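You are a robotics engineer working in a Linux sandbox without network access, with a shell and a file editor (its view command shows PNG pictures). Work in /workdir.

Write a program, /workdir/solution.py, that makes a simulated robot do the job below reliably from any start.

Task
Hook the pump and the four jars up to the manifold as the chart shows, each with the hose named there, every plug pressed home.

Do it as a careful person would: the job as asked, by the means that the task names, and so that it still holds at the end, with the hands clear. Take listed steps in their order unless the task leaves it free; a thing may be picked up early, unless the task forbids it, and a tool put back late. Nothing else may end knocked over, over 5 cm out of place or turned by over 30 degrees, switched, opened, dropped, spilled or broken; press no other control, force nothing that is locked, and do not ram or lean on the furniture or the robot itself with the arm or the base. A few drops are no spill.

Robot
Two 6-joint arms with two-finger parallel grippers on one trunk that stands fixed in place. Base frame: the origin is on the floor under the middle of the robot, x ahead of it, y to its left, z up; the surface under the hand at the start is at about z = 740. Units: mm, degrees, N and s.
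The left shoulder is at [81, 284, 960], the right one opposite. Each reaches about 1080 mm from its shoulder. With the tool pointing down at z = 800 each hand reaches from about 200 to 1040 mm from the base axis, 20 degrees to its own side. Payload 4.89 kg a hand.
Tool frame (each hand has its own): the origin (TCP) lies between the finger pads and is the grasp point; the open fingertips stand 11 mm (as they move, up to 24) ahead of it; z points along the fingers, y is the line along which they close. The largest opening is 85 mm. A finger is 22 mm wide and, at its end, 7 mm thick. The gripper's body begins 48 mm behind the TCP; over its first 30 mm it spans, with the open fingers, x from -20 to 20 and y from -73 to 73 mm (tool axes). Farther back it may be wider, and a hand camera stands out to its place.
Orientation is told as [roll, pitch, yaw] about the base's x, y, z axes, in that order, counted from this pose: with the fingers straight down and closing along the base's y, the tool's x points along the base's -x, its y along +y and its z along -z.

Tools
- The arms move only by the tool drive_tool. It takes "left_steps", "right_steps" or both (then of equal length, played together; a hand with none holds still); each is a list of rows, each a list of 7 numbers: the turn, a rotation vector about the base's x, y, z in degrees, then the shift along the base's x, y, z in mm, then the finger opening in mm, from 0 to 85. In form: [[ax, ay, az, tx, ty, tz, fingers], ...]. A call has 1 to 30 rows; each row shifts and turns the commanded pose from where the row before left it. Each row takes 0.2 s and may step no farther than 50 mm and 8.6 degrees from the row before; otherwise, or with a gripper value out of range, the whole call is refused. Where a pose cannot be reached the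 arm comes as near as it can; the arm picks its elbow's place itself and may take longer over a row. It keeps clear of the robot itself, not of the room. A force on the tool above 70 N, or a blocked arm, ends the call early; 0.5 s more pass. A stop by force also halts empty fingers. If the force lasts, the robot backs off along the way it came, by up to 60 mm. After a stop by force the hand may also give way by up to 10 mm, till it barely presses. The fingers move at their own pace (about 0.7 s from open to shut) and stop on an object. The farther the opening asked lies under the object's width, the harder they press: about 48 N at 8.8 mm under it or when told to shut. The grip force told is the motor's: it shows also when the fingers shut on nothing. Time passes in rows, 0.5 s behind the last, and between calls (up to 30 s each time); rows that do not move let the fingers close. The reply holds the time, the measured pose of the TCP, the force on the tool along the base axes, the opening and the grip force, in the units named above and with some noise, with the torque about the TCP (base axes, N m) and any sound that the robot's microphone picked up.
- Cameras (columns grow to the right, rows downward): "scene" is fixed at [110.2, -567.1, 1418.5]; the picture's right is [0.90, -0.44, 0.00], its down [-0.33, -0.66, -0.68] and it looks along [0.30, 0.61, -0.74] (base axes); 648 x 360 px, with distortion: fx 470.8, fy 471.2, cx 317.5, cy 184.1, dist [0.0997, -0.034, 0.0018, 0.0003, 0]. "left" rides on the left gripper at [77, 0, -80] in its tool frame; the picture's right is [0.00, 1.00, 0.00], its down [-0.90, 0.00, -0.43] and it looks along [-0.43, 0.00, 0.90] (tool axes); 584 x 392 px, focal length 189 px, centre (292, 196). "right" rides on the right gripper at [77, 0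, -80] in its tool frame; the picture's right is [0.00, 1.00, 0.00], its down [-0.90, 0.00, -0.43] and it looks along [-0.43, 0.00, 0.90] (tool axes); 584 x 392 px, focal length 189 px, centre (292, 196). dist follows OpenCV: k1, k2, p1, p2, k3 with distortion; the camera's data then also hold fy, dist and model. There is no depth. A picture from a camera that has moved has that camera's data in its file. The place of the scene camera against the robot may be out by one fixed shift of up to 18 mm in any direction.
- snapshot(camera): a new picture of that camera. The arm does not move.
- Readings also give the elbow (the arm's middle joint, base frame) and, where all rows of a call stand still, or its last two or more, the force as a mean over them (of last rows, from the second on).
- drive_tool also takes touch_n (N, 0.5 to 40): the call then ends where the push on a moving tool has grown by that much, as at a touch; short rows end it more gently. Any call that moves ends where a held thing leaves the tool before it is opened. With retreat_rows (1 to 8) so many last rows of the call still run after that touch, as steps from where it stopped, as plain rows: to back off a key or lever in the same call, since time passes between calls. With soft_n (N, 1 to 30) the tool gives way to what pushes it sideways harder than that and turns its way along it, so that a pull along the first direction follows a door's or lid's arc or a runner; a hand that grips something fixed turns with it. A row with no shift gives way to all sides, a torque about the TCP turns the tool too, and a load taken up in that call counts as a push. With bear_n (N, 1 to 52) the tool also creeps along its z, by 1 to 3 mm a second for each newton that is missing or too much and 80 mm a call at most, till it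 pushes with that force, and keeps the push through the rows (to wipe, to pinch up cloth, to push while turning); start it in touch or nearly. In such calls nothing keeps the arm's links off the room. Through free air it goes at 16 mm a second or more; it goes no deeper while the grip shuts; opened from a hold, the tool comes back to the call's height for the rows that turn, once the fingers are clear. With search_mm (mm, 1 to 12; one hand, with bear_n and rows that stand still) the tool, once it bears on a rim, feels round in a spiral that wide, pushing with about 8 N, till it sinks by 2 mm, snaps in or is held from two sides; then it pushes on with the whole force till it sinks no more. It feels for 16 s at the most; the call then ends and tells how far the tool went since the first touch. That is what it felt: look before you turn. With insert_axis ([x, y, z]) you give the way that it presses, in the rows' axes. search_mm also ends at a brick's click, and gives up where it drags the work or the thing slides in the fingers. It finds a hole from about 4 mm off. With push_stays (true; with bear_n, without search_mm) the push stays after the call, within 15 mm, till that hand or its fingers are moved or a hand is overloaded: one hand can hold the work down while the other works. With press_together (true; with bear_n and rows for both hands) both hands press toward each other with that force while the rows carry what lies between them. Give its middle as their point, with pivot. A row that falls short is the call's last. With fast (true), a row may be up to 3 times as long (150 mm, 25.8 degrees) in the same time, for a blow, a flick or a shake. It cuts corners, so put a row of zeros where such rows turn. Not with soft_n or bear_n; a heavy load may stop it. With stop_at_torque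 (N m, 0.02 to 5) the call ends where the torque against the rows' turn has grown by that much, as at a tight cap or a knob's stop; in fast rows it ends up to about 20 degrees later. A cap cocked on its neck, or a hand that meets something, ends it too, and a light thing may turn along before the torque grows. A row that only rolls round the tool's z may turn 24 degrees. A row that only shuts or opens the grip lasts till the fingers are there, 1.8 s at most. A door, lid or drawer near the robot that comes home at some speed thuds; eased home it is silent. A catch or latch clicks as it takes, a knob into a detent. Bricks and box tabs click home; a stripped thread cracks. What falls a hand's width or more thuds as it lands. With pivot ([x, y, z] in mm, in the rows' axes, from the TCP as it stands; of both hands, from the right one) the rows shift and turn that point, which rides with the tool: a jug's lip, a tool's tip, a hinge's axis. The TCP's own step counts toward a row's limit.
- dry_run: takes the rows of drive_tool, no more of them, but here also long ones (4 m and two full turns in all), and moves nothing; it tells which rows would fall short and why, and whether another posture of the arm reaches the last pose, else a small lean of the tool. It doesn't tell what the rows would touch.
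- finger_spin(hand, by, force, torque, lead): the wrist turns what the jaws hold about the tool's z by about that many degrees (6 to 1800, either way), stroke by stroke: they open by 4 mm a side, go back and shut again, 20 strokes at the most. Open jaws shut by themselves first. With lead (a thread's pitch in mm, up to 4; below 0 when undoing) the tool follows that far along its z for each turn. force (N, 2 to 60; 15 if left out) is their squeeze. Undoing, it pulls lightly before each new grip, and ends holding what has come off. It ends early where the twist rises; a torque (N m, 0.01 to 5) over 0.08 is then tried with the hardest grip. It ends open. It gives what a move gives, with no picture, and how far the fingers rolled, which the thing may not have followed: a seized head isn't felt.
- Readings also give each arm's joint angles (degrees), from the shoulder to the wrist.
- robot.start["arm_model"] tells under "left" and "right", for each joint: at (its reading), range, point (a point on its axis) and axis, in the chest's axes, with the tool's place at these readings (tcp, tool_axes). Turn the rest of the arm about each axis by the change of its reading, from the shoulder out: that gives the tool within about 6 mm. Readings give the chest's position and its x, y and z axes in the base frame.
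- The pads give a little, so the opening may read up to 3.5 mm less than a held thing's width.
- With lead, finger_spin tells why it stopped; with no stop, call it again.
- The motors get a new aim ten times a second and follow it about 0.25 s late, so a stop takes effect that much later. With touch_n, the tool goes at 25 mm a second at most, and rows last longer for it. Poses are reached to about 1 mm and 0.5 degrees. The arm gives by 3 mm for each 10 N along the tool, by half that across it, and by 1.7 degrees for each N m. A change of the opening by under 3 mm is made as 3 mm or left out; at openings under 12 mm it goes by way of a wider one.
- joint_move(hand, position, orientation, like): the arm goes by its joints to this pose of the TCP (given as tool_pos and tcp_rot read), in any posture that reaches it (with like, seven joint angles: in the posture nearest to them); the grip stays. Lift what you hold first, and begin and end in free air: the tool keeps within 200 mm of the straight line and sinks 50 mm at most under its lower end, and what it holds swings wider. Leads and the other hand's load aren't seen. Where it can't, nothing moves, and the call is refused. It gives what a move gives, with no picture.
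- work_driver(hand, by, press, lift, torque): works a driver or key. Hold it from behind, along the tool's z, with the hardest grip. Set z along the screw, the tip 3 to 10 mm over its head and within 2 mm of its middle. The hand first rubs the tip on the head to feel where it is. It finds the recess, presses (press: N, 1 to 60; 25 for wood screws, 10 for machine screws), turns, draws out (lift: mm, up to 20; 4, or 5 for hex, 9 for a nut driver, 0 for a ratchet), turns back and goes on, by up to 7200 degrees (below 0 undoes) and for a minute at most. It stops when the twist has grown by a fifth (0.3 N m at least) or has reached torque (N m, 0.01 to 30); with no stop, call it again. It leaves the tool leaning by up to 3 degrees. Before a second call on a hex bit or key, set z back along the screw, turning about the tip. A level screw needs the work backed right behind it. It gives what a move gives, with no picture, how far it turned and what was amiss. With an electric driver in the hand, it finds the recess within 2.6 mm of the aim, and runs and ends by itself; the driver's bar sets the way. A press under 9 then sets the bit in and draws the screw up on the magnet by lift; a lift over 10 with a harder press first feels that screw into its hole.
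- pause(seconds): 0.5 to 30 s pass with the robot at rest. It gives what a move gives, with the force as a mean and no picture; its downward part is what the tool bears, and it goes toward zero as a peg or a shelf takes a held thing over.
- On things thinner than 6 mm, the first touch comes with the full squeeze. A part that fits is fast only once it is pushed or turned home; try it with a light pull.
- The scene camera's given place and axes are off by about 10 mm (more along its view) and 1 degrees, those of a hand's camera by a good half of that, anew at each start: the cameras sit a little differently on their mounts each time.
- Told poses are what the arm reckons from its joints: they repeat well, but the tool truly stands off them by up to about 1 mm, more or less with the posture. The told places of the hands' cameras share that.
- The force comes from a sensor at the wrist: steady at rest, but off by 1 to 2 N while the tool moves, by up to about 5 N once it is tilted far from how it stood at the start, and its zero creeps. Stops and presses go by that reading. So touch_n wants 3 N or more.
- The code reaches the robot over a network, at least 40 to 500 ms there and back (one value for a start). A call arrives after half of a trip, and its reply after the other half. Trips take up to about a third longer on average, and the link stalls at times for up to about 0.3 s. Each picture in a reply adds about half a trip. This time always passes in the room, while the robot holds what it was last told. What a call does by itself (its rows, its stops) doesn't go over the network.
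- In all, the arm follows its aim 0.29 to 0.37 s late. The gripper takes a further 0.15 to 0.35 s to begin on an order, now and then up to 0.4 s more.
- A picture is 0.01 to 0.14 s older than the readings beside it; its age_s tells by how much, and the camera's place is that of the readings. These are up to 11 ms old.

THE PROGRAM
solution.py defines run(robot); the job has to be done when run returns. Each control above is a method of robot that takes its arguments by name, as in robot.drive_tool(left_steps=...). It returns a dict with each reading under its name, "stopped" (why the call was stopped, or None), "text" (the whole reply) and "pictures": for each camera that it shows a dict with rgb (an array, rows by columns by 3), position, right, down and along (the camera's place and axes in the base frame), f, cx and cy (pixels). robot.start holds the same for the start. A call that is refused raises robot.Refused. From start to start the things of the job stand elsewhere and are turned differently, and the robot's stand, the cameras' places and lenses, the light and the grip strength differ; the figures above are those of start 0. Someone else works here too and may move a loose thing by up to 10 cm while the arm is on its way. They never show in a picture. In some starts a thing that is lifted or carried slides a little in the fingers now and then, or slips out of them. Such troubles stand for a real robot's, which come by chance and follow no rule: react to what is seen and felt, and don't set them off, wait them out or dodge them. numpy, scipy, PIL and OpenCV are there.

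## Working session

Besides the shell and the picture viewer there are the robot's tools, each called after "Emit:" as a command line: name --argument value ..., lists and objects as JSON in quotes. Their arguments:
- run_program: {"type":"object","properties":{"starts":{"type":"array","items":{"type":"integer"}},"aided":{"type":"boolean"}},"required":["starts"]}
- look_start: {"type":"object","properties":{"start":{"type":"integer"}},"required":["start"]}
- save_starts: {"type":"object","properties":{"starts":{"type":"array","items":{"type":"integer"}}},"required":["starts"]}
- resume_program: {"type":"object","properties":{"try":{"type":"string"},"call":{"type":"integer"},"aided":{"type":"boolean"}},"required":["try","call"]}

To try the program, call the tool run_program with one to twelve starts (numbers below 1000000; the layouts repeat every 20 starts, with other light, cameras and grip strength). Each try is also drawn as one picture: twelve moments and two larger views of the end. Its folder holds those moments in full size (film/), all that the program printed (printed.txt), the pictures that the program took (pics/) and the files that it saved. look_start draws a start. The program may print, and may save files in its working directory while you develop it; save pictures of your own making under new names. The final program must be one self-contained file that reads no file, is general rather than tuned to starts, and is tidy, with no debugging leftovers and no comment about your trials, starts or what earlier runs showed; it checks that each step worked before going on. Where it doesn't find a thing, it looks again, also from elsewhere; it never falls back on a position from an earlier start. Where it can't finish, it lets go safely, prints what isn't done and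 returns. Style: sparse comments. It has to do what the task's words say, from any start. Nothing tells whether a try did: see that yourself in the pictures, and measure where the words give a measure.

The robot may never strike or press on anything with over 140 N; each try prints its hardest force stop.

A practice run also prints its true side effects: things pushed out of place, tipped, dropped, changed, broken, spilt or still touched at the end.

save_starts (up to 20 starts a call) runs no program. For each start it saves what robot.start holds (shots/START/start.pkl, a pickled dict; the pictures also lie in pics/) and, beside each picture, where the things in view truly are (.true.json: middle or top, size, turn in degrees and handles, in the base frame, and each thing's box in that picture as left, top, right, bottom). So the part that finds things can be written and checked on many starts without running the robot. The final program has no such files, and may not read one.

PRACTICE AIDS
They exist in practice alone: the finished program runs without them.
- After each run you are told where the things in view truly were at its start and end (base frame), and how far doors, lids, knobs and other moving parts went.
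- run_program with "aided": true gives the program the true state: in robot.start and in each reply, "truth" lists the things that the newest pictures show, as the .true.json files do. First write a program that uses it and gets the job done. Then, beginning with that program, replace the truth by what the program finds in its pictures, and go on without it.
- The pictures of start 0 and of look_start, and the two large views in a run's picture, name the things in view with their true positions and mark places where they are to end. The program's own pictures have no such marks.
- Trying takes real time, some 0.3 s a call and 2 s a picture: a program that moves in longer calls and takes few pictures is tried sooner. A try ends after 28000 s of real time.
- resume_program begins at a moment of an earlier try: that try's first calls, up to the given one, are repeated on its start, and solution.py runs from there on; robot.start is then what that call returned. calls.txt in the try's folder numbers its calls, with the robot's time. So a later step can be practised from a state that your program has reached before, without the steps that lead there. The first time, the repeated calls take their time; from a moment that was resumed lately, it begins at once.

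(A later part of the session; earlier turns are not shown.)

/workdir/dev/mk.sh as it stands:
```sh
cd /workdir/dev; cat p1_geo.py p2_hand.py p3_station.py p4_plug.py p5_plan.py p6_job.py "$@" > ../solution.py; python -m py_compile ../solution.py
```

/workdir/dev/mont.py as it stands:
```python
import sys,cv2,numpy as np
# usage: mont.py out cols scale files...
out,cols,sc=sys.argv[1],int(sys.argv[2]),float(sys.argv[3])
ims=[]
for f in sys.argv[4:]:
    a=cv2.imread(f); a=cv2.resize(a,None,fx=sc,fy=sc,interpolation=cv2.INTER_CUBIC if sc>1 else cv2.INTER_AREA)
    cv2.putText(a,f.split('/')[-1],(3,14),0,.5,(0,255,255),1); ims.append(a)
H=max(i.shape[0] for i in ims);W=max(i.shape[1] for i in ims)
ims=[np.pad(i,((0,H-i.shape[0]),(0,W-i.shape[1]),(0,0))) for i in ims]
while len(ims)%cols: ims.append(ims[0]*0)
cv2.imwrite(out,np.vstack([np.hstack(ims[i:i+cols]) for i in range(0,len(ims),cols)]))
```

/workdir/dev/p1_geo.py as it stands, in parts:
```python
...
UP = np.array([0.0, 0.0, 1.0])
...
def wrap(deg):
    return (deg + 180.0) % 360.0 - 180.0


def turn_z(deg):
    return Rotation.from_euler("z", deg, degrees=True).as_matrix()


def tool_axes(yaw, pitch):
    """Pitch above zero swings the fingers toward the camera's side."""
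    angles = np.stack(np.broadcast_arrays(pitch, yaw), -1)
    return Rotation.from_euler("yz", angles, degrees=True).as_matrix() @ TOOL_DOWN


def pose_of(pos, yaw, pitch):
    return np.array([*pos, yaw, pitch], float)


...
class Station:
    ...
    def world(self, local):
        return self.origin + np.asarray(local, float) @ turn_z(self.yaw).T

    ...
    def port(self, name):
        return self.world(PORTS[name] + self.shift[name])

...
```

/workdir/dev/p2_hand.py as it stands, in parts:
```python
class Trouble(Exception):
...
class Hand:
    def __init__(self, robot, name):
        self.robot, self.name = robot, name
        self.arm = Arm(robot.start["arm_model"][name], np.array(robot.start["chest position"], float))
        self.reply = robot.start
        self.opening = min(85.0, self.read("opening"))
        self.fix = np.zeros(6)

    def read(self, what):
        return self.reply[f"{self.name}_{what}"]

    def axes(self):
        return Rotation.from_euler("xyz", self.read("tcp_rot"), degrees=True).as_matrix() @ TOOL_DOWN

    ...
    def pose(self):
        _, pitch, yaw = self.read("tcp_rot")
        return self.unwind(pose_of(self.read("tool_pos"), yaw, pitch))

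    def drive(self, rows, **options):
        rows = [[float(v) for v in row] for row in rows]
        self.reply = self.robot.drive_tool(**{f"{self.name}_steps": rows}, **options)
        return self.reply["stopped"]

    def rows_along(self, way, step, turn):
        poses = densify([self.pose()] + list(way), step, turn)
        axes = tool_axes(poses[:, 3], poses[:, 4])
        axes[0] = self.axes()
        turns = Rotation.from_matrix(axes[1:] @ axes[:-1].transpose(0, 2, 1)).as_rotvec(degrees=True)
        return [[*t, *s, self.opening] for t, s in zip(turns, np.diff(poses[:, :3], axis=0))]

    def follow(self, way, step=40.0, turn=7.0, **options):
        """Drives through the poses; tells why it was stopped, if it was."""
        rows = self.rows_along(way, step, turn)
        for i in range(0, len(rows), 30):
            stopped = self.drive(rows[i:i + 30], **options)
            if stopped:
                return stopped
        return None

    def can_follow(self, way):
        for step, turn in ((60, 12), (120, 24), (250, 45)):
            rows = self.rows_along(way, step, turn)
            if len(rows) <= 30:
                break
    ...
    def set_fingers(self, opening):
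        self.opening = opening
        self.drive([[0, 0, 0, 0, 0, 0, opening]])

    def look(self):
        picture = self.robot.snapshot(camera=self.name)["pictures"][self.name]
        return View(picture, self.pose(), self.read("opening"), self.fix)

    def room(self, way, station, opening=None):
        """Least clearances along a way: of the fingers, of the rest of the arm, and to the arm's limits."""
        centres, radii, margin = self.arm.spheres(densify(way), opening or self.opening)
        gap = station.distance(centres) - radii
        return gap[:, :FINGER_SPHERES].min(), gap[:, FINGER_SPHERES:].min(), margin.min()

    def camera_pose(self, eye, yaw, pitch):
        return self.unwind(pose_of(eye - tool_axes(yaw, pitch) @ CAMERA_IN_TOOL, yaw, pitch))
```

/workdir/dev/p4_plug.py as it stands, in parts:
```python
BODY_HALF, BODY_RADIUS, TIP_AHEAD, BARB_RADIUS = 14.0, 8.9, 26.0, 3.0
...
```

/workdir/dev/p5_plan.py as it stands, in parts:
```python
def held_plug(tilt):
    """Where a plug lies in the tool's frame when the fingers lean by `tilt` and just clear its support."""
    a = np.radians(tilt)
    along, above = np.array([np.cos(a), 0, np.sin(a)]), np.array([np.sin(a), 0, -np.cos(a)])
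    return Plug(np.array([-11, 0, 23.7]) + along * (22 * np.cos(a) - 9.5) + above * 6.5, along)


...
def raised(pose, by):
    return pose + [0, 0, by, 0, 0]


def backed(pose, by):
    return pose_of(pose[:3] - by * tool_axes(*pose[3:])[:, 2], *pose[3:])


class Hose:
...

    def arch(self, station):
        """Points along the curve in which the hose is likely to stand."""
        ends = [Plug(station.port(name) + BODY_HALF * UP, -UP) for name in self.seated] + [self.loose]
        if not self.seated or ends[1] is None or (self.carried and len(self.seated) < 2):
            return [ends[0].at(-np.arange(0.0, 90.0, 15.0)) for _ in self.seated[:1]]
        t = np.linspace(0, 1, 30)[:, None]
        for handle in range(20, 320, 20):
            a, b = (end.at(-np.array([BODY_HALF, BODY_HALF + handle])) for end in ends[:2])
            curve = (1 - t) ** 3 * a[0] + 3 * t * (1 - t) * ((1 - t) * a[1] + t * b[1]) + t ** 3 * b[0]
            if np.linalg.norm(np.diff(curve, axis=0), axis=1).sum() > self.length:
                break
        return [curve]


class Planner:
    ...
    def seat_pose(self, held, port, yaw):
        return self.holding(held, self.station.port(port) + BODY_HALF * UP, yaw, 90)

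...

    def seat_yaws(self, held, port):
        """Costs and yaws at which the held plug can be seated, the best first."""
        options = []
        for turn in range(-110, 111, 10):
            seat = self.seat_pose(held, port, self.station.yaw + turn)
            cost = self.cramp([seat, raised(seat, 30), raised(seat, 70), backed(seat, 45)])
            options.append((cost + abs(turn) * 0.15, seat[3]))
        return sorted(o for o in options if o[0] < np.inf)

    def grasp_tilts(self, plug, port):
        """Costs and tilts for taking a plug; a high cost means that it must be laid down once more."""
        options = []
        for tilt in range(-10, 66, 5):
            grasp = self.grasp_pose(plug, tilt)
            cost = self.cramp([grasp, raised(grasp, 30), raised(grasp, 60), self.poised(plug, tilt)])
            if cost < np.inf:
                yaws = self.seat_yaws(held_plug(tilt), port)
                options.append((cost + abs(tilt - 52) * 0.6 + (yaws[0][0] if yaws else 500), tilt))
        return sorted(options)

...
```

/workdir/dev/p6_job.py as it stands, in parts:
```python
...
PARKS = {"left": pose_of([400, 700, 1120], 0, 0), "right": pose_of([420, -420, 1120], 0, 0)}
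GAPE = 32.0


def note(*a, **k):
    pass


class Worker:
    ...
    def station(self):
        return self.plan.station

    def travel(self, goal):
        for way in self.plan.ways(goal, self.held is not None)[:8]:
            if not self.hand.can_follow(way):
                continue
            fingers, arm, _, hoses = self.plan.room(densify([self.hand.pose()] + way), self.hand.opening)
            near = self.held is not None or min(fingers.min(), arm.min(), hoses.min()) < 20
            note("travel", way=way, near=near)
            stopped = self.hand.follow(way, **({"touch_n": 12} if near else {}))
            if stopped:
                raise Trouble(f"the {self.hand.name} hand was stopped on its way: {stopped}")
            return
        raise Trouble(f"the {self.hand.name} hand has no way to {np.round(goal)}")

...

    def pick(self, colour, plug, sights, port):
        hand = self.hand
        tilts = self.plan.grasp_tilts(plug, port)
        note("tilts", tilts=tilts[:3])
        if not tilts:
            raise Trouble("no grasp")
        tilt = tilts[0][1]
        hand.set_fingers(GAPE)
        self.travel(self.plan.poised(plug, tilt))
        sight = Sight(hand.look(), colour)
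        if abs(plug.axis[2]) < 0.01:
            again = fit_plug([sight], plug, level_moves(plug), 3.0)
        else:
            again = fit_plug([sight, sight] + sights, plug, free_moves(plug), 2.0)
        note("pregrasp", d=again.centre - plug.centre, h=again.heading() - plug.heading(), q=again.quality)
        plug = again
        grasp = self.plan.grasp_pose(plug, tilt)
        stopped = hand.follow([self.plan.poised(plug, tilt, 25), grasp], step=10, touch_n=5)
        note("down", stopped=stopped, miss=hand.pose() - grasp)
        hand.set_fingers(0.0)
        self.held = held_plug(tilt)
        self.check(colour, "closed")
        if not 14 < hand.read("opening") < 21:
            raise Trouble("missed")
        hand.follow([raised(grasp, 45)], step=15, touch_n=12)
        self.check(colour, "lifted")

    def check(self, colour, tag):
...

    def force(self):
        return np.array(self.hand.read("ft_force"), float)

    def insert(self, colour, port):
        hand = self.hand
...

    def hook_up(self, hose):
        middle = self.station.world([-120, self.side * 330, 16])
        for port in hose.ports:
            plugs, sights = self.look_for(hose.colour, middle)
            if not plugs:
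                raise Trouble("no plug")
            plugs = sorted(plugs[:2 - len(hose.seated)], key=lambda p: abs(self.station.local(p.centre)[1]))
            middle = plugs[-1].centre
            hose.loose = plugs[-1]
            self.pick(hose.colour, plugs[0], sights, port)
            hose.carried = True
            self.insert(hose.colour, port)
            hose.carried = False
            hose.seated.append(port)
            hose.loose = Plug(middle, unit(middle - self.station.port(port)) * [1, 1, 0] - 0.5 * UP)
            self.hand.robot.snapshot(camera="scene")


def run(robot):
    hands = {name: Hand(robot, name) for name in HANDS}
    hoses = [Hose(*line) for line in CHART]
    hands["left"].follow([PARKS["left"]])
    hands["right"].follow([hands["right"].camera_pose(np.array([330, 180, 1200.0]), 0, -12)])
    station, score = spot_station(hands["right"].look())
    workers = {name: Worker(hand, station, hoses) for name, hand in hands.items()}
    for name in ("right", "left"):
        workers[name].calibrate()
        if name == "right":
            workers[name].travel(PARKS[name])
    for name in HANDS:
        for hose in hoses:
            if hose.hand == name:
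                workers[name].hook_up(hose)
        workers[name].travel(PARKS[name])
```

View /tmp/a.png

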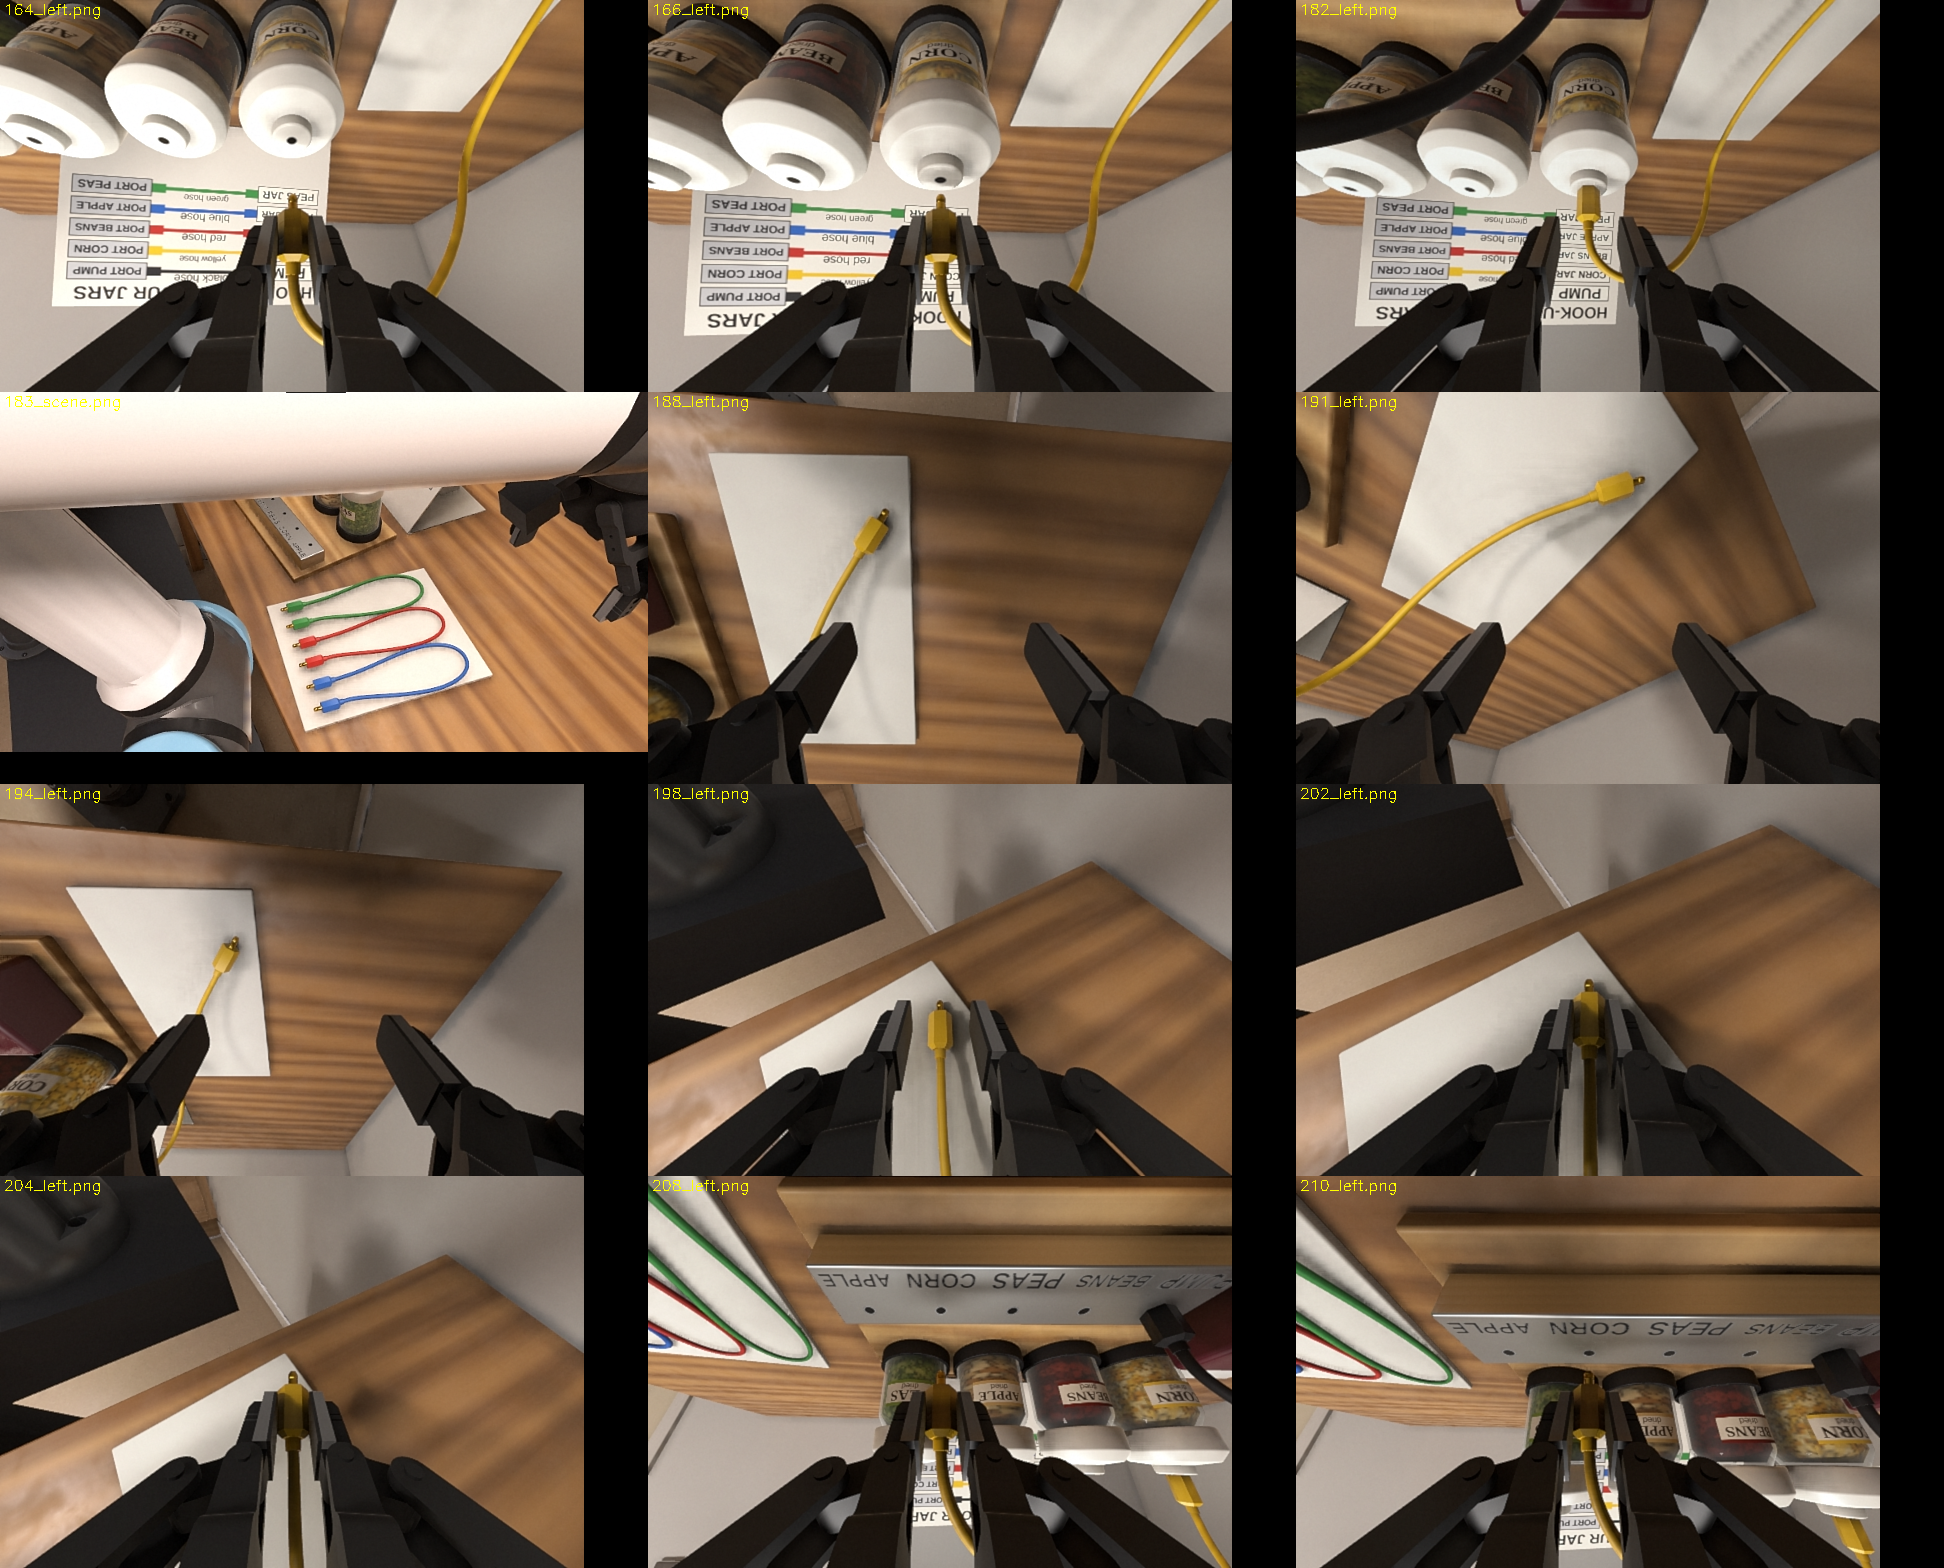

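```bash
cd /workdir/runs/007_start0; python - <<'E'
import pickle,numpy as np
L=pickle.load(open('log.pkl','rb'))
for l in L:
    if l['tag']=='touch': print('\n',l['port'],end=': ')
    if l['tag']=='press': print(f"({l['off'][2]:.1f},{l['f'][2]:.0f}{'*' if l['heard'] else ''})",end=' ')
E
echo; tail -3 calls.txt
```

```text
 pump: (9.2,5) (8.5,9) (6.1,10) (5.4,16) (4.7,21) (3.2,24) (-0.0,22*) (-0.1,30) 
 PUMP port: (7.9,5) (7.3,9) (5.5,11) (4.5,18) (4.4,21) (3.3,26) (3.2,32) (2.9,40) (-1.0,34*) 
 corn jar: (8.5,3) (7.9,9) (5.9,9) (5.3,14) (4.5,19) (3.8,23) (-0.2,18*) (-0.3,23) (-0.5,30) 
 CORN port: (7.6,5) (7.3,9) (4.8,10) (4.6,17) (4.3,20) (3.4,26) (3.2,33) (1.8,36) (0.9,38) (-2.0,38) (-4.1,38) (-4.8,45) (-4.8,49) (-4.9,54) 
193 401.1 s drive_tool
194 402.2 s drive_tool
195 403.4 s drive_tool
```

```bash
cd /workdir/dev; python - <<'E'
s=open('p2_hand.py').read()
s=s.replace('''        self.fix = np.zeros(6)
''','''        self.fix = np.zeros(6)
        self.snaps = 0
''')
s=s.replace('''**options)
        return self.reply["stopped"]''','''**options)
        self.snaps += "snap" in str(self.reply.get("heard"))
        return self.reply["stopped"]''')
s=s.replace('''    def axes(self):''','''    def force(self):
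        return np.array(self.read("ft_force"), float)

    def axes(self):''')
a=s.index('    def room(self'); b=s.index('    def camera_pose')
s=s[:a]+s[b:]
open('p2_hand.py','w').write(s)

s=open('p6_job.py').read()
a=s.index('    def force(self)'); b=s.index('    def hook_up')
s=s[:a]+'''    def push(self, rest, limit, lowest):
        """Pushes straight down in steps of force, till a snap, the limit or the lowest height."""
        hand, snaps = self.hand, self.hand.snaps
        for _ in range(16):
            force = hand.force() - rest
            if force[2] > limit or hand.pose()[2] < lowest or (hand.snaps > snaps and force[2] > 20):
                break
            if hand.drive([[0, 0, 0, *GIVE * (force * [1, 1, 0] - 7 * UP), hand.opening]]):
                break
            note("press", off=hand.pose()[:3] - self.home[:3], f=hand.force() - rest, heard=hand.reply.get("heard"))
        return hand.snaps > snaps

    def ease(self, rest):
        self.hand.drive([[0, 0, 0, *GIVE * (self.hand.force() - rest - 2 * UP), self.hand.opening]])

    def press_shoulder(self, port):
        """Presses a standing plug home with the fingertips on either side of its hose."""
        hand = self.hand
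        yaw, pitch = hand.pose()[3:]
        home = pose_of(self.station.port(port) + 2 * BODY_HALF * UP - tool_axes(yaw, pitch) @ FINGER_EDGE, yaw, pitch)
        self.home = home
        hand.follow([raised(home, 14)], step=12, touch_n=10)
        hand.set_fingers(10.0)
        rest = hand.force()
        hand.look()
        hand.follow([home], step=2, touch_n=6)
        note("shoulder", off=hand.pose() - home, opening=hand.read("opening"))
        snapped = self.push(rest, 56, home[2] - 4)
        hand.look()
        self.ease(rest)
        hand.follow([raised(home, 6)])
        hand.set_fingers(GAPE)
        return snapped

    def insert(self, colour, port):
        hand = self.hand
        yaw = self.plan.seat_yaws(self.held, port)[0][1]
        seat = self.plan.seat_pose(self.held, port, yaw)
        self.home = seat
        self.travel(raised(seat, 60))
        self.check(colour, "over")
        hand.follow([raised(seat, 20)], step=12, touch_n=8)
        self.check(colour, "hover")
        rest = hand.force()
        stopped = hand.follow([raised(seat, -2)], step=2, touch_n=5)
        note("touch", port=port, yaw=yaw, off=hand.pose() - seat, f=hand.force() - rest)
        snapped = self.push(rest, 28, seat[2] - 2)
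        self.ease(rest)
        note("eased", off=hand.pose()[:3] - seat[:3], f=hand.force() - rest, snapped=snapped)
        hand.set_fingers(GAPE)
        self.held = None
        if not snapped and not self.press_shoulder(port):
            raise Trouble("no snap")
        stopped = hand.follow([backed(hand.pose(), 45)], step=15, touch_n=8)
        hand.look()
        note("seated", port=port, stopped=stopped)

'''+s[b:]
s=s.replace("GAPE = 32.0\n","GAPE = 32.0\nFINGER_EDGE = np.array([11.0, 0.0, 24.0])\nGIVE = np.array([0.1, 0.1, 0.36])\n")
s=s.replace('''            self.hand.robot.snapshot(camera="scene")\n''','')
s=s.replace('''        workers[name].travel(PARKS[name])
'''[0:0]+'''                workers[name].hook_up(hose)
        workers[name].travel(PARKS[name])
''','''                workers[name].hook_up(hose)
        workers[name].travel(PARKS[name])
    hands["right"].follow([hands["right"].camera_pose(station.world([-150, 0, 480]), 0, -5)])
    hands["right"].look()
''')
open('p6_job.py','w').write(s)
E
cat > rep.py <<'E'
import pickle,numpy as np,sys,re
d=sys.argv[1]; skip=set(sys.argv[2].split(',')) if len(sys.argv)>2 else set()
out=[]
for line in open(d+'/notes.txt').read().split('\n'):
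    w=line.split(' ')
    if len(w)>3 and w[3] in skip|{'travel'}: continue
    if len(w)>3 and w[3]=='press':
        z=re.search(r'off=\[.*?, .*?, (.*?)\]',line).group(1); f=re.search(r' f=\[.*?, .*?, (.*?)\]',line).group(1)
        out[-1]+=f" ({z},{float(f):.0f}{'*' if 'snap' in line else ''})"; continue
    out.append(re.sub(r'held=.*','',line)[:230].replace(', ',','))
print('\n'.join(out))
E
sh mk.sh dbg.py
```

```text
(no output)
```

Emit:
run_program --starts '[0]' --aided true

```text
start 0: the program ran to its end; ended at 1074 s after 514 calls; force stops 0; side effects: vac hose blue is still touched; picture: runs/008_start0/film.png
truly, at the start (base frame, mm): black hose middle [397.0, 460.0, 753.0]; black hose plug middle [292.0, 472.0, 756.0], turned 40.0 degrees; black hose plug middle [294.0, 434.0, 756.0], turned -34.0 degrees; yellow hose middle [426.0, 537.0, 752.0]; yellow hose plug middle [288.0, 548.0, 756.0], turned 17.0 degrees; yellow hose plug middle [290.0, 510.0, 756.0], turned -10.0 degrees; red hose middle [425.0, -212.0, 752.0]; red hose plug middle [291.0, -173.0, 756.0], turned 1.0 degrees; red hose plug middle [286.0, -211.0, 756.0], turned -18.0 degrees; blue hose middle [413.0, -290.0, 752.0]; blue hose plug middle [280.0, -250.0, 756.0], turned 2.0 degrees; blue hose plug middle [274.0, -288.0, 756.0], turned -22.0 degrees; green hose middle [437.0, -134.0, 752.0]; green hose plug middle [303.0, -96.0, 756.0], turned 5.0 degrees; green hose plug middle [297.0, -133.0, 756.0], turned -19.0 degrees; corn jar with adapter middle [489.0, 321.0, 825.0], turned -86.0 degrees
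truly, at the end (base frame, mm): black hose middle [358.0, 260.0, 903.0]; black hose plug middle [372.0, 213.0, 792.0], turned -124.0 degrees; yellow hose middle [400.0, 215.0, 906.0]; yellow hose plug middle [384.0, 57.0, 792.0], turned 127.0 degrees; yellow hose plug middle [490.0, 320.0, 904.0], turned -171.0 degrees; red hose middle [446.0, 240.0, 948.0]; red hose plug middle [376.0, 161.0, 792.0], turned -177.0 degrees; red hose plug middle [497.0, 225.0, 904.0], turned -110.0 degrees; blue hose middle [415.0, -40.0, 994.0]; blue hose plug middle [388.0, 4.0, 792.0], turned -165.0 degrees; blue hose plug middle [466.0, -78.0, 942.0], turned -113.0 degrees; green hose middle [448.0, -10.0, 905.0]; green hose plug middle [380.0, 108.0, 792.0], turned 174.0 degrees; green hose plug middle [511.0, 34.0, 904.0], turned -117.0 degrees; apple jar with adapter middle [473.0, -74.0, 863.0], turned -83.0 degrees; peas jar with adapter middle [511.0, 34.0, 825.0], turned -85.0 degrees
CRASH Trouble("the right hand was stopped on its way: stopped in row 7 (right hand): the force on the tool changed by as much as was asked; the commanded pose now lies on the row's line, as far along as the
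```

```bash
cd /workdir/runs/008_start0; python ../../dev/rep.py . over,lifted,closed,eased,tilts,calibrated,down | tail -42; cd pics; python ../../../dev/mont.py /tmp/a.png 4 0.8 $(ls *.png | tail -20)
```

```text
c263 t521 p62 seated port=PEAS port stopped=None
c273 t548 p65 found colour=green plugs=(([298.6,-139.0,756.5],[-0.67,-0.74,0.0],0.8))
c277 t557 p66 pregrasp d=[0.44,0.08,0.0] h=[0.45,0.0] q=0.79
c287 t584 p70 hover opening=18.5 tip=[1.0,-4.8,0.0,0.1] turn=-3.8 q=0.79 
c288 t587 p70 touch port=peas jar yaw=4.4 off=[0.5,0.0,9.4,0.3,0.0] f=[0.2,1.0,0.2] (9.4,4) (9.1,8) (6.4,8) (5.9,13) (5.3,17) (4.6,21) (4.0,25) (3.9,28)
c302 t606 p71 shoulder off=[-0.6,0.1,2.8,-0.1,-0.2] opening=10.1 (2.4,10) (1.8,15) (1.7,19) (1.4,24) (1.2,29) (0.9,34) (-3.4,30*)
c315 t622 p73 seated port=peas jar stopped=None
c325 t643 p76 found colour=red plugs=(([291.5,-211.5,756.5],[-0.99,0.14,0.0],0.87),([297.2,-174.0,756.5],[-0.99,0.14,0.0],0.83))
c329 t653 p77 pregrasp d=[-0.15,0.43,0.0] h=[0.54,0.0] q=0.94
c339 t684 p81 hover opening=18.5 tip=[1.5,-7.0,0.0,-0.1] turn=7.1 q=0.67 
c340 t687 p81 touch port=BEANS port yaw=4.4 off=[-0.4,-0.1,9.0,0.2,-0.2] f=[0.4,0.5,-0.6] (9.0,5) (8.7,8) (6.0,9) (5.5,13) (5.4,17) (4.6,21) (3.7,26) (3.7,30)
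c354 t707 p82 shoulder off=[-0.2,-0.0,3.6,-0.3,0.1] opening=10.1 (3.4,6) (3.1,10) (3.1,14) (2.9,18) (2.2,24) (1.9,29) (1.8,34) (-2.7,31*)
c368 t725 p84 seated port=BEANS port stopped=None
c378 t764 p87 found colour=red plugs=(([295.1,-198.5,756.5],[-0.36,-0.93,0.0],0.85),([355.4,-91.5,756.5],[0.75,0.66,0.0],0.3))
c382 t774 p88 pregrasp d=[-0.12,0.31,0.0] h=[-0.32,0.0] q=0.88
c393 t824 p92 hover opening=18.5 tip=[2.3,-5.2,0.0,0.0] turn=-5.3 q=0.88 
c394 t827 p92 touch port=beans jar yaw=4.4 off=[0.3,0.1,8.7,-0.2,0.2] f=[0.1,0.3,-0.2] (8.7,4) (8.6,7) (6.3,9) (5.9,12) (5.2,15) (4.6,19) (3.6,22) (3.1,21) (-0.41,22*)
c407 t844 p93 seated port=beans jar stopped=None
c417 t876 p96 found colour=blue plugs=(([280.4,-288.5,756.5],[-0.99,0.14,0.0],0.81),([286.1,-250.9,756.5],[-0.99,0.15,0.0],0.79))
c421 t885 p97 pregrasp d=[-0.17,-0.01,0.0] h=[0.34,0.0] q=0.9
c431 t910 p101 hover opening=18.5 tip=[1.7,-0.4,0.0,-0.0] turn=-19.2 q=0.62 
c432 t913 p101 touch port=APPLE port yaw=14.4 off=[0.1,0.0,9.5,0.5,-0.1] f=[0.2,-0.4,-1.5] (9.4,4) (9.1,9) (6.5,10) (6.3,13) (5.3,19) (4.8,23) (3.8,25) (3.7,32)
c446 t933 p102 shoulder off=[-0.9,0.3,2.9,0.3,0.3] opening=10.1 (2.8,4) (2.1,11) (1.9,16) (1.6,20) (1.4,25) (-2.3,24*)
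c458 t948 p104 seated port=APPLE port stopped=None
c468 t976 p107 found colour=blue plugs=(([281.2,-290.4,756.5],[-0.65,-0.76,0.0],0.76))
c472 t985 p108 pregrasp d=[-0.27,0.31,0.0] h=[0.19,0.0] q=0.86
c482 t1020 p112 hover opening=18.5 tip=[1.8,-2.0,0.0,0.1] turn=-23.4 q=0.65 
c483 t1024 p112 touch port=apple jar yaw=4.4 off=[-0.2,0.3,9.6,-0.6,0.1] f=[0.3,-0.1,-0.6] (9.5,4) (9.4,7) (8.4,11) (6.3,10) (5.7,16) (5.5,20) (4.9,23) (4.7,28) (3.1,30)
c498 t1045 p113 shoulder off=[-0.3,0.1,2.4,0.0,0.0] opening=10.1 (2.3,6) (1.8,9) (1.6,14) (1.4,18) (1.1,24) (0.9,27) (-0.7,28) (-2.9,30*)
c512 t1062 p115 seated port=apple jar stopped=None
c514 t1074 p115 CRASH text=Traceback (most recent call last):
  File "solution.py",line 1020,in run
    _run(_Spy(robot))
    ~~~~^^^^^^^^^^^^^
  File "solution.py",line 961,in run
    workers[name].travel(PARKS[name])
    ~~~~~~~~~~~~~~~~~~~~^^^^^^^^^^^^^
  File "solution.py",line 803,in travel
    raise Trouble(f"the {self.hand.name} hand was stopped on its way: {stopped}")
<run_path>.Trouble: the right hand was stopped on its way: stopped in row 7 (right hand): the force on the tool changed by as much as was asked; the commanded pose now lies on the row's line,as far along as the tool got
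```

View /tmp/a.png

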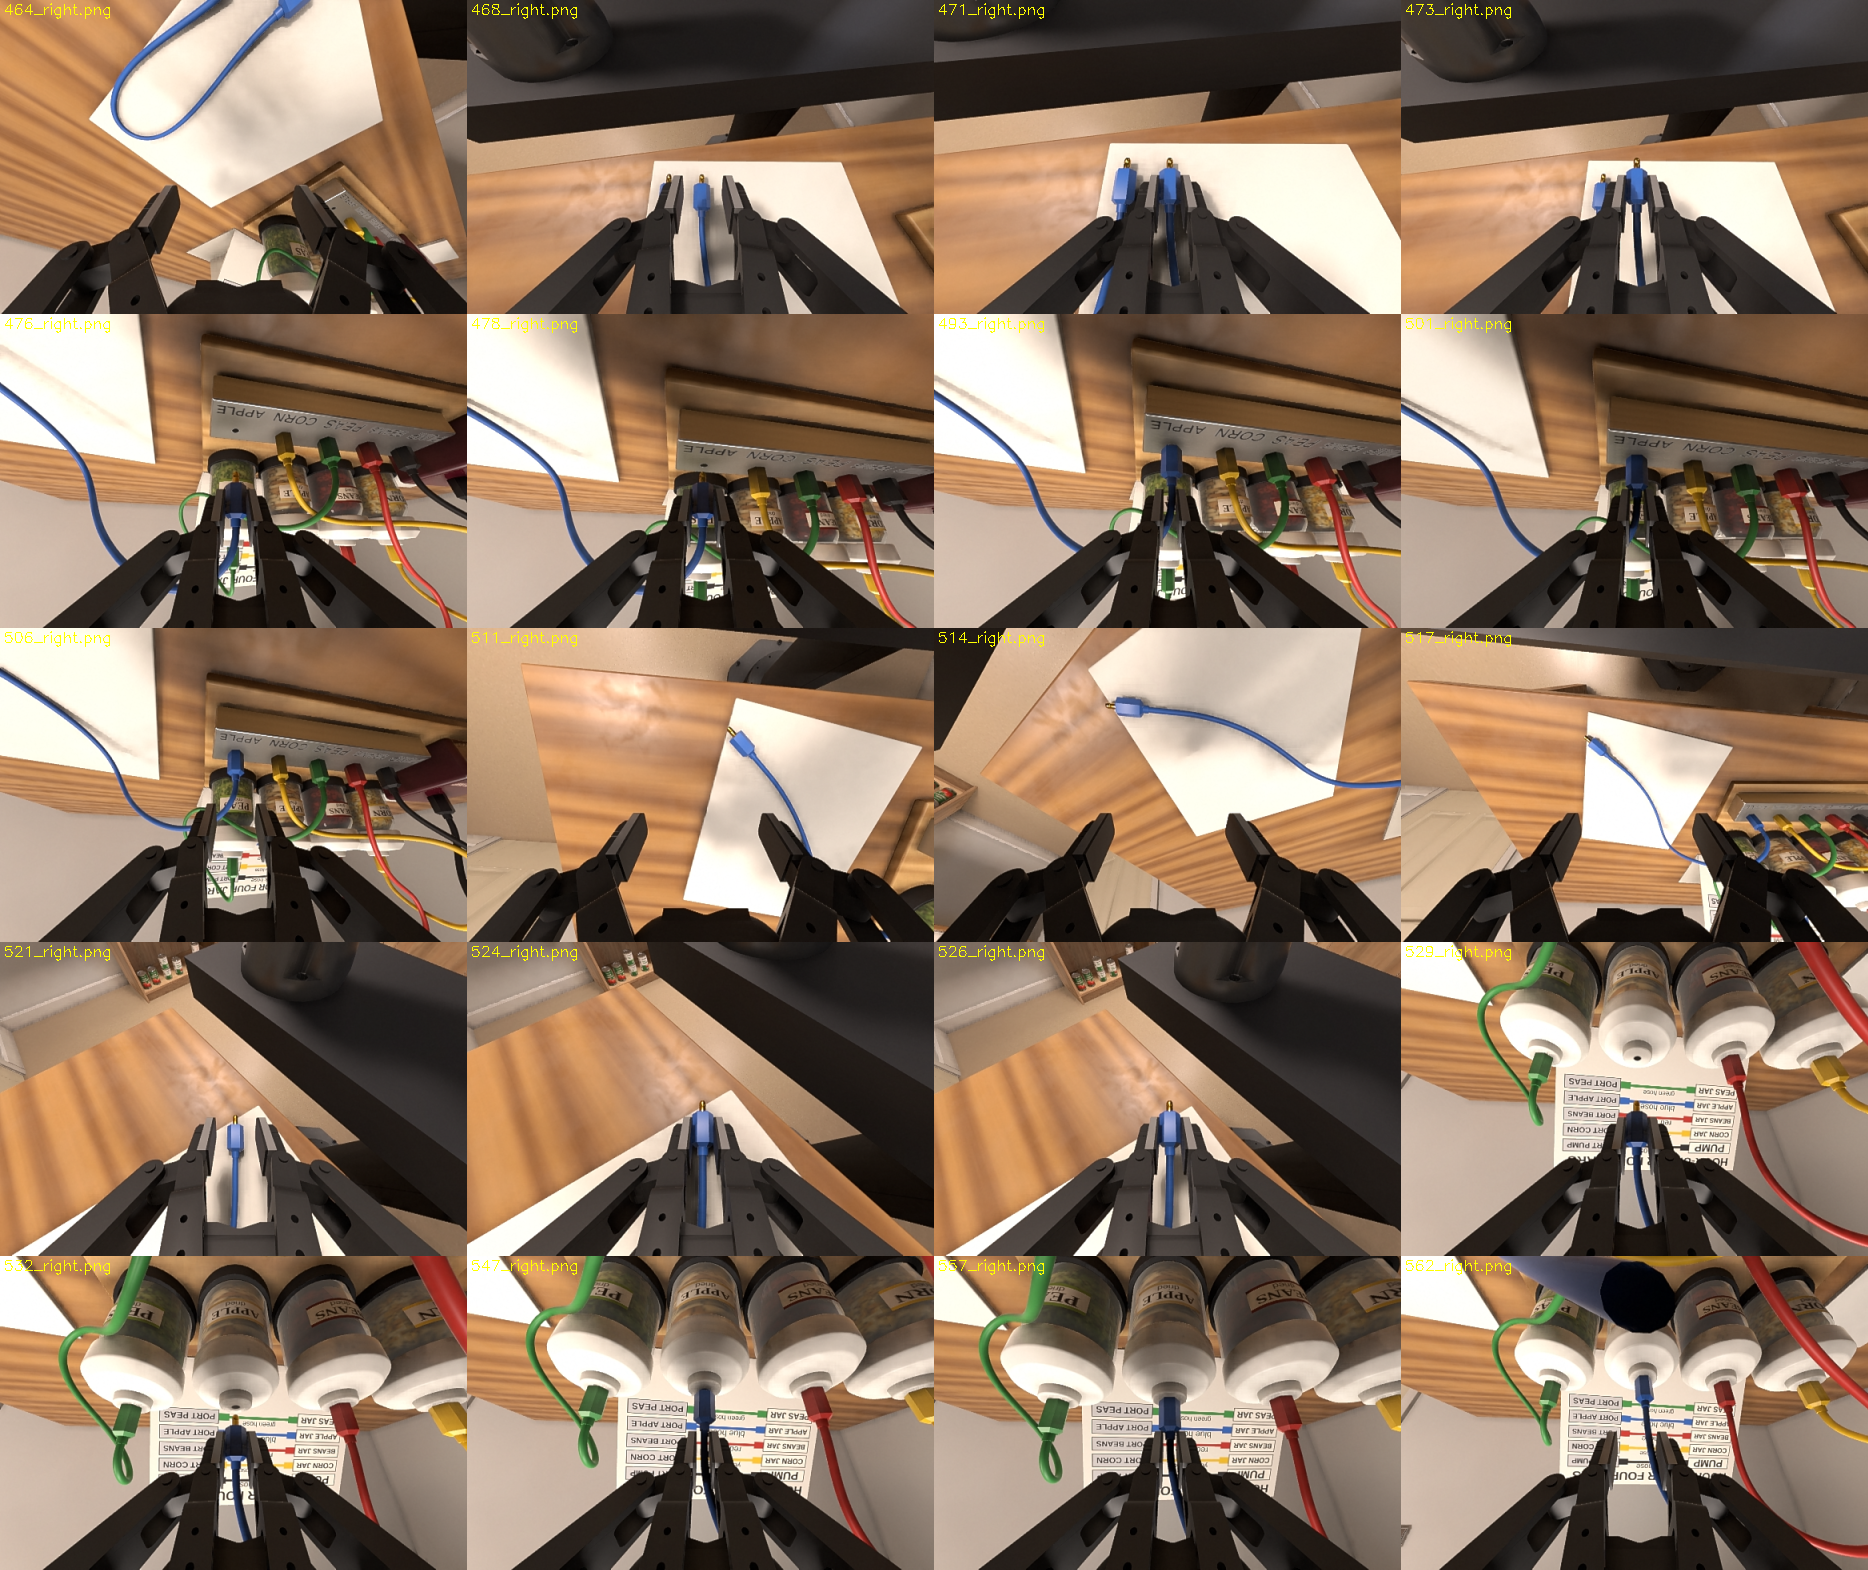

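View /workdir/runs/008_start0/film.png

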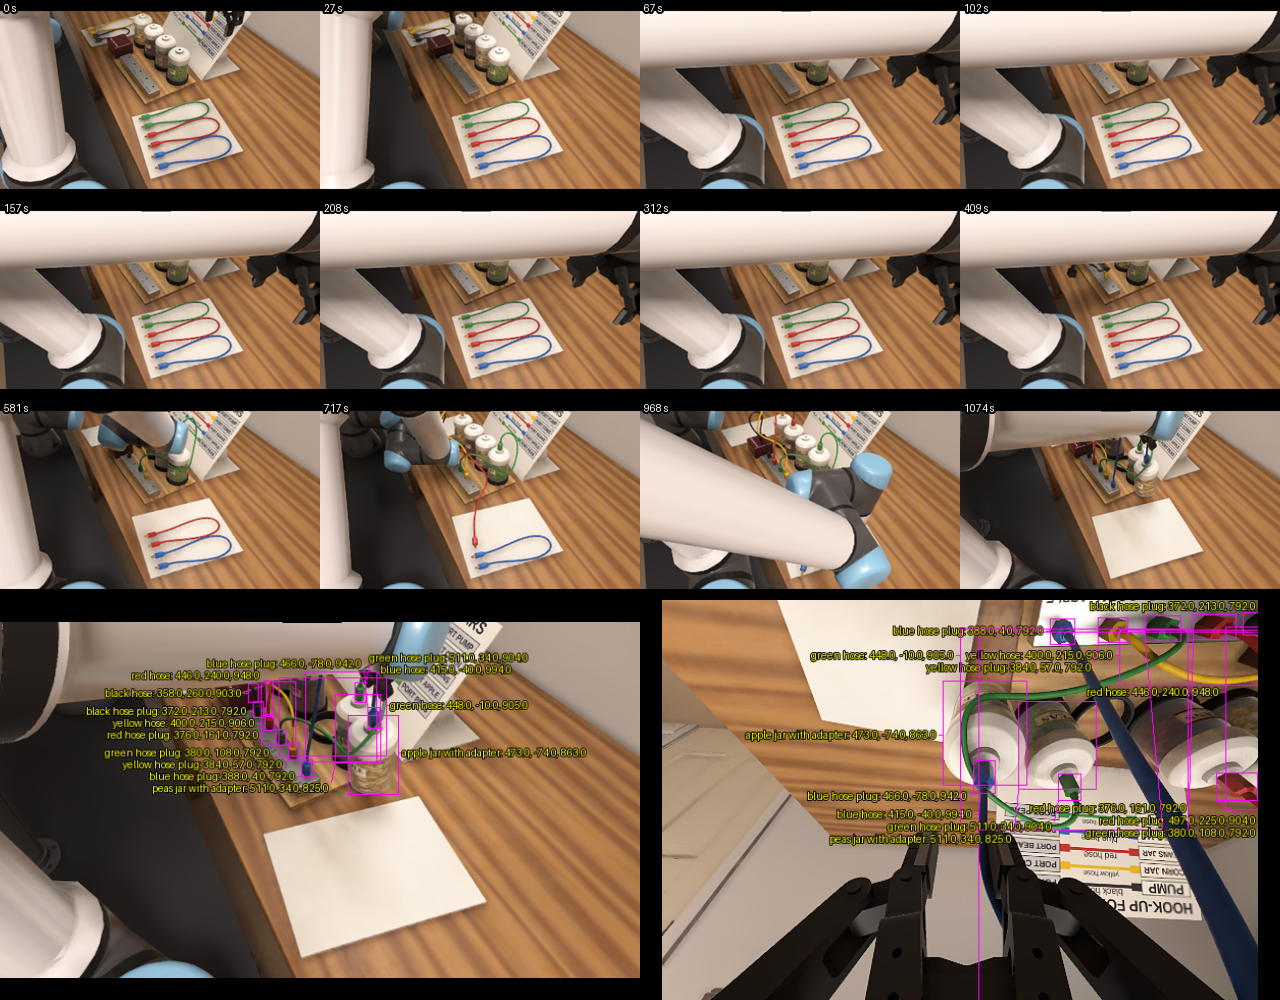

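```bash
cd /workdir/dev; python - <<'E'
s=open('p2_hand.py').read()
s=s.replace('''        """Drives through the poses; tells why it was stopped, if it was."""
        rows = self.rows_along(way, step, turn)
        for i in range(0, len(rows), 30):
            stopped = self.drive(rows[i:i + 30], **options)
            if stopped:
                return stopped
        return None
''','''        """Drives through the poses; tells why it was stopped, if it was."""
        rows = self.rows_along(way, step, turn)
        while rows:
            # The force's zero wanders as the tool turns, so a guarded call turns only a little.
            turned = np.cumsum(np.linalg.norm(np.array(rows)[:30, :3], axis=1))
            count = int((turned < (30 if options else 999)).sum())
            stopped = self.drive(rows[:count], **options)
            if stopped:
                return stopped
            rows = rows[count:]
        return None
''')
open('p2_hand.py','w').write(s)

s=open('p5_plan.py').read()
s=s.replace('''def backed(pose, by):
    return pose_of(pose[:3] - by * tool_axes(*pose[3:])[:, 2], *pose[3:])
''','''def backed(pose, by):
    return pose_of(pose[:3] + turn_z(pose[3]) @ [-by, 0, 0.3 * by], *pose[3:])
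''')
s=s.replace('''    def seat_yaws(self, held, port):
        """Costs and yaws at which the held plug can be seated, the best first."""
        options = []
''','''    def seat_yaws(self, held, port, other_end):
        """Costs and yaws for seating the held plug, best with its hose leading away from the hand."""
        options = []
        lead = other_end - self.station.port(port)
''')
s=s.replace('''raised(seat, 70), backed(seat, 45)])
            options.append((cost + abs(turn) * 0.15, seat[3]))''','''raised(seat, 70), backed(seat, 70)])
            cost += 0.5 * max(abs(wrap(seat[3] - np.degrees(np.arctan2(lead[1], lead[0])))) - 80, 0)
            options.append((cost + abs(turn) * 0.15, seat[3]))''')
s=s.replace("def grasp_tilts(self, plug, port):","def grasp_tilts(self, plug, port, other_end):").replace("self.seat_yaws(held_plug(tilt), port)","self.seat_yaws(held_plug(tilt), port, other_end)")
s=s.replace('''    def arch(self''','''    def other_end(self, station):
        return station.port(self.seated[0]) if self.seated else self.loose.centre

    def arch(self''')
open('p5_plan.py','w').write(s)

s=open('p6_job.py').read()
for a,b in (("PEAS port","peas jar"),("BEANS port","beans jar"),("APPLE port","apple jar")):
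    s=s.replace(f'("{a}", "{b}")',f'("{b}", "{a}")')
s=s.replace('''def pick(self, colour, plug, sights, port):
        hand = self.hand
        tilts = self.plan.grasp_tilts(plug, port)''','''def pick(self, hose, plug, sights, port):
        hand, colour = self.hand, hose.colour
        tilts = self.plan.grasp_tilts(plug, port, hose.other_end(self.station))''')
s=s.replace('''def insert(self, colour, port):
        hand = self.hand
        yaw = self.plan.seat_yaws(self.held, port)[0][1]''','''def insert(self, hose, port):
        hand, colour = self.hand, hose.colour
        yaw = self.plan.seat_yaws(self.held, port, hose.other_end(self.station))[0][1]''')
s=s.replace("self.pick(hose.colour,","self.pick(hose,").replace("self.insert(hose.colour,","self.insert(hose,")
s=s.replace("backed(hand.pose(), 45)], step=15, touch_n=8","backed(hand.pose(), 70)], step=15, touch_n=4")
s=s.replace('{"touch_n": 12} if near','{"touch_n": 5} if near').replace("min(fingers.min(), arm.min(), hoses.min()) < 20","min(fingers.min(), arm.min(), hoses.min() - 30) < 20")
s=s.replace("self.push(rest, 28,","self.push(rest, 30,").replace("np.array([11.0, 0.0, 24.0])","np.array([9.3, 0.0, 22.0])")
open('p6_job.py','w').write(s)
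E
sh mk.sh dbg.py
```

```text
(no output)
```

Emit:
run_program --starts '[0,4]' --aided true

```text
start 0: the program ran to its end; ended at 884 s after 431 calls; force stops 0; side effects: vac hose red b is still touched; vac hose green is still touched; picture: runs/009_start0/film.png
truly, at the start (base frame, mm): black hose middle [397.0, 460.0, 753.0]; black hose plug middle [292.0, 472.0, 756.0], turned 40.0 degrees; black hose plug middle [294.0, 434.0, 756.0], turned -34.0 degrees; yellow hose middle [426.0, 537.0, 752.0]; yellow hose plug middle [288.0, 548.0, 756.0], turned 17.0 degrees; yellow hose plug middle [290.0, 510.0, 756.0], turned -10.0 degrees; red hose middle [425.0, -212.0, 752.0]; red hose plug middle [291.0, -173.0, 756.0], turned 1.0 degrees; red hose plug middle [286.0, -211.0, 756.0], turned -18.0 degrees; blue hose middle [413.0, -290.0, 752.0]; blue hose plug middle [280.0, -250.0, 756.0], turned 2.0 degrees; blue hose plug middle [274.0, -288.0, 756.0], turned -22.0 degrees; green hose middle [437.0, -134.0, 752.0]; green hose plug middle [303.0, -96.0, 756.0], turned 5.0 degrees; green hose plug middle [297.0, -133.0, 756.0], turned -19.0 degrees; corn jar with adapter middle [489.0, 321.0, 825.0], turned -86.0 degrees
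truly, at the end (base frame, mm): black hose middle [358.0, 259.0, 903.0]; black hose plug middle [372.0, 213.0, 792.0], turned -126.0 degrees; black hose plug middle [376.0, 308.0, 821.0], turned -124.0 degrees; yellow hose middle [402.0, 215.0, 909.0]; yellow hose plug middle [384.0, 57.0, 792.0], turned 126.0 degrees; yellow hose plug middle [489.0, 321.0, 904.0], turned -123.0 degrees; red hose middle [514.0, 71.0, 931.0]; red hose plug middle [449.0, -27.0, 765.0], turned -155.0 degrees; blue hose middle [413.0, -290.0, 752.0]; blue hose plug middle [280.0, -250.0, 756.0], turned 3.0 degrees; blue hose plug middle [274.0, -288.0, 756.0], turned -21.0 degrees; green hose middle [445.0, 24.0, 901.0]; green hose plug middle [511.0, 33.0, 904.0], turned 113.0 degrees; green hose plug middle [380.0, 109.0, 792.0], turned -127.0 degrees; peas jar with adapter middle [511.0, 33.0, 825.0], turned -86.0 degrees; apple jar with adapter middle [504.0, 129.0, 825.0], turned -86.0 degrees
CRASH Trouble('missed')

start 4: the program ran to its end; ended at 1026 s after 561 calls; force stops 0; side effects: vac jar peas tipped; picture: runs/009_start4/film.png
truly, at the start (base frame, mm): black hose middle [399.0, 452.0, 753.0]; black hose plug middle [294.0, 460.0, 756.0], turned 43.0 degrees; black hose plug middle [298.0, 422.0, 756.0], turned -31.0 degrees; yellow hose middle [424.0, 531.0, 752.0]; yellow hose plug middle [285.0, 535.0, 756.0], turned 20.0 degrees; yellow hose plug middle [289.0, 497.0, 756.0], turned -7.0 degrees; red hose middle [416.0, -176.0, 752.0]; red hose plug middle [278.0, -156.0, 756.0], turned 9.0 degrees; red hose plug middle [278.0, -194.0, 756.0], turned -10.0 degrees; blue hose middle [415.0, -255.0, 752.0]; blue hose plug middle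 [277.0, -234.0, 756.0], turned 10.0 degrees; blue hose plug middle [277.0, -272.0, 756.0], turned -14.0 degrees; green hose middle [417.0, -97.0, 752.0]; green hose plug middle [279.0, -78.0, 756.0], turned 13.0 degrees; green hose plug middle [279.0, -116.0, 756.0], turned -11.0 degrees; peas jar with adapter middle [504.0, 31.0, 825.0], turned -90.0 degrees
truly, at the end (base frame, mm): black hose middle [379.0, 262.0, 904.0]; black hose plug middle [379.0, 220.0, 792.0], turned -128.0 degrees; black hose plug middle [390.0, 315.0, 820.0], turned -129.0 degrees; yellow hose middle [399.0, 226.0, 900.0]; yellow hose plug middle [379.0, 64.0, 792.0], turned 123.0 degrees; yellow hose plug middle [504.0, 319.0, 904.0], turned -115.0 degrees; red hose middle [460.0, 106.0, 907.0]; red hose plug middle [504.0, 223.0, 904.0], turned 139.0 degrees; red hose plug middle [379.0, 168.0, 792.0], turned 128.0 degrees; blue hose middle [493.0, 10.0, 922.0]; blue hose plug middle [505.0, 127.0, 904.0], turned 141.0 degrees; blue hose plug middle [379.0, 12.0, 792.0], turned -109.0 degrees; green hose middle [307.0, 123.0, 807.0]; green hose plug middle [411.0, 96.0, 852.0], turned 87.0 degrees; green hose plug middle [379.0, 116.0, 793.0], turned -131.0 degrees; beans jar with adapter middle [504.0, 223.0, 825.0], turned -90.0 degrees
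```

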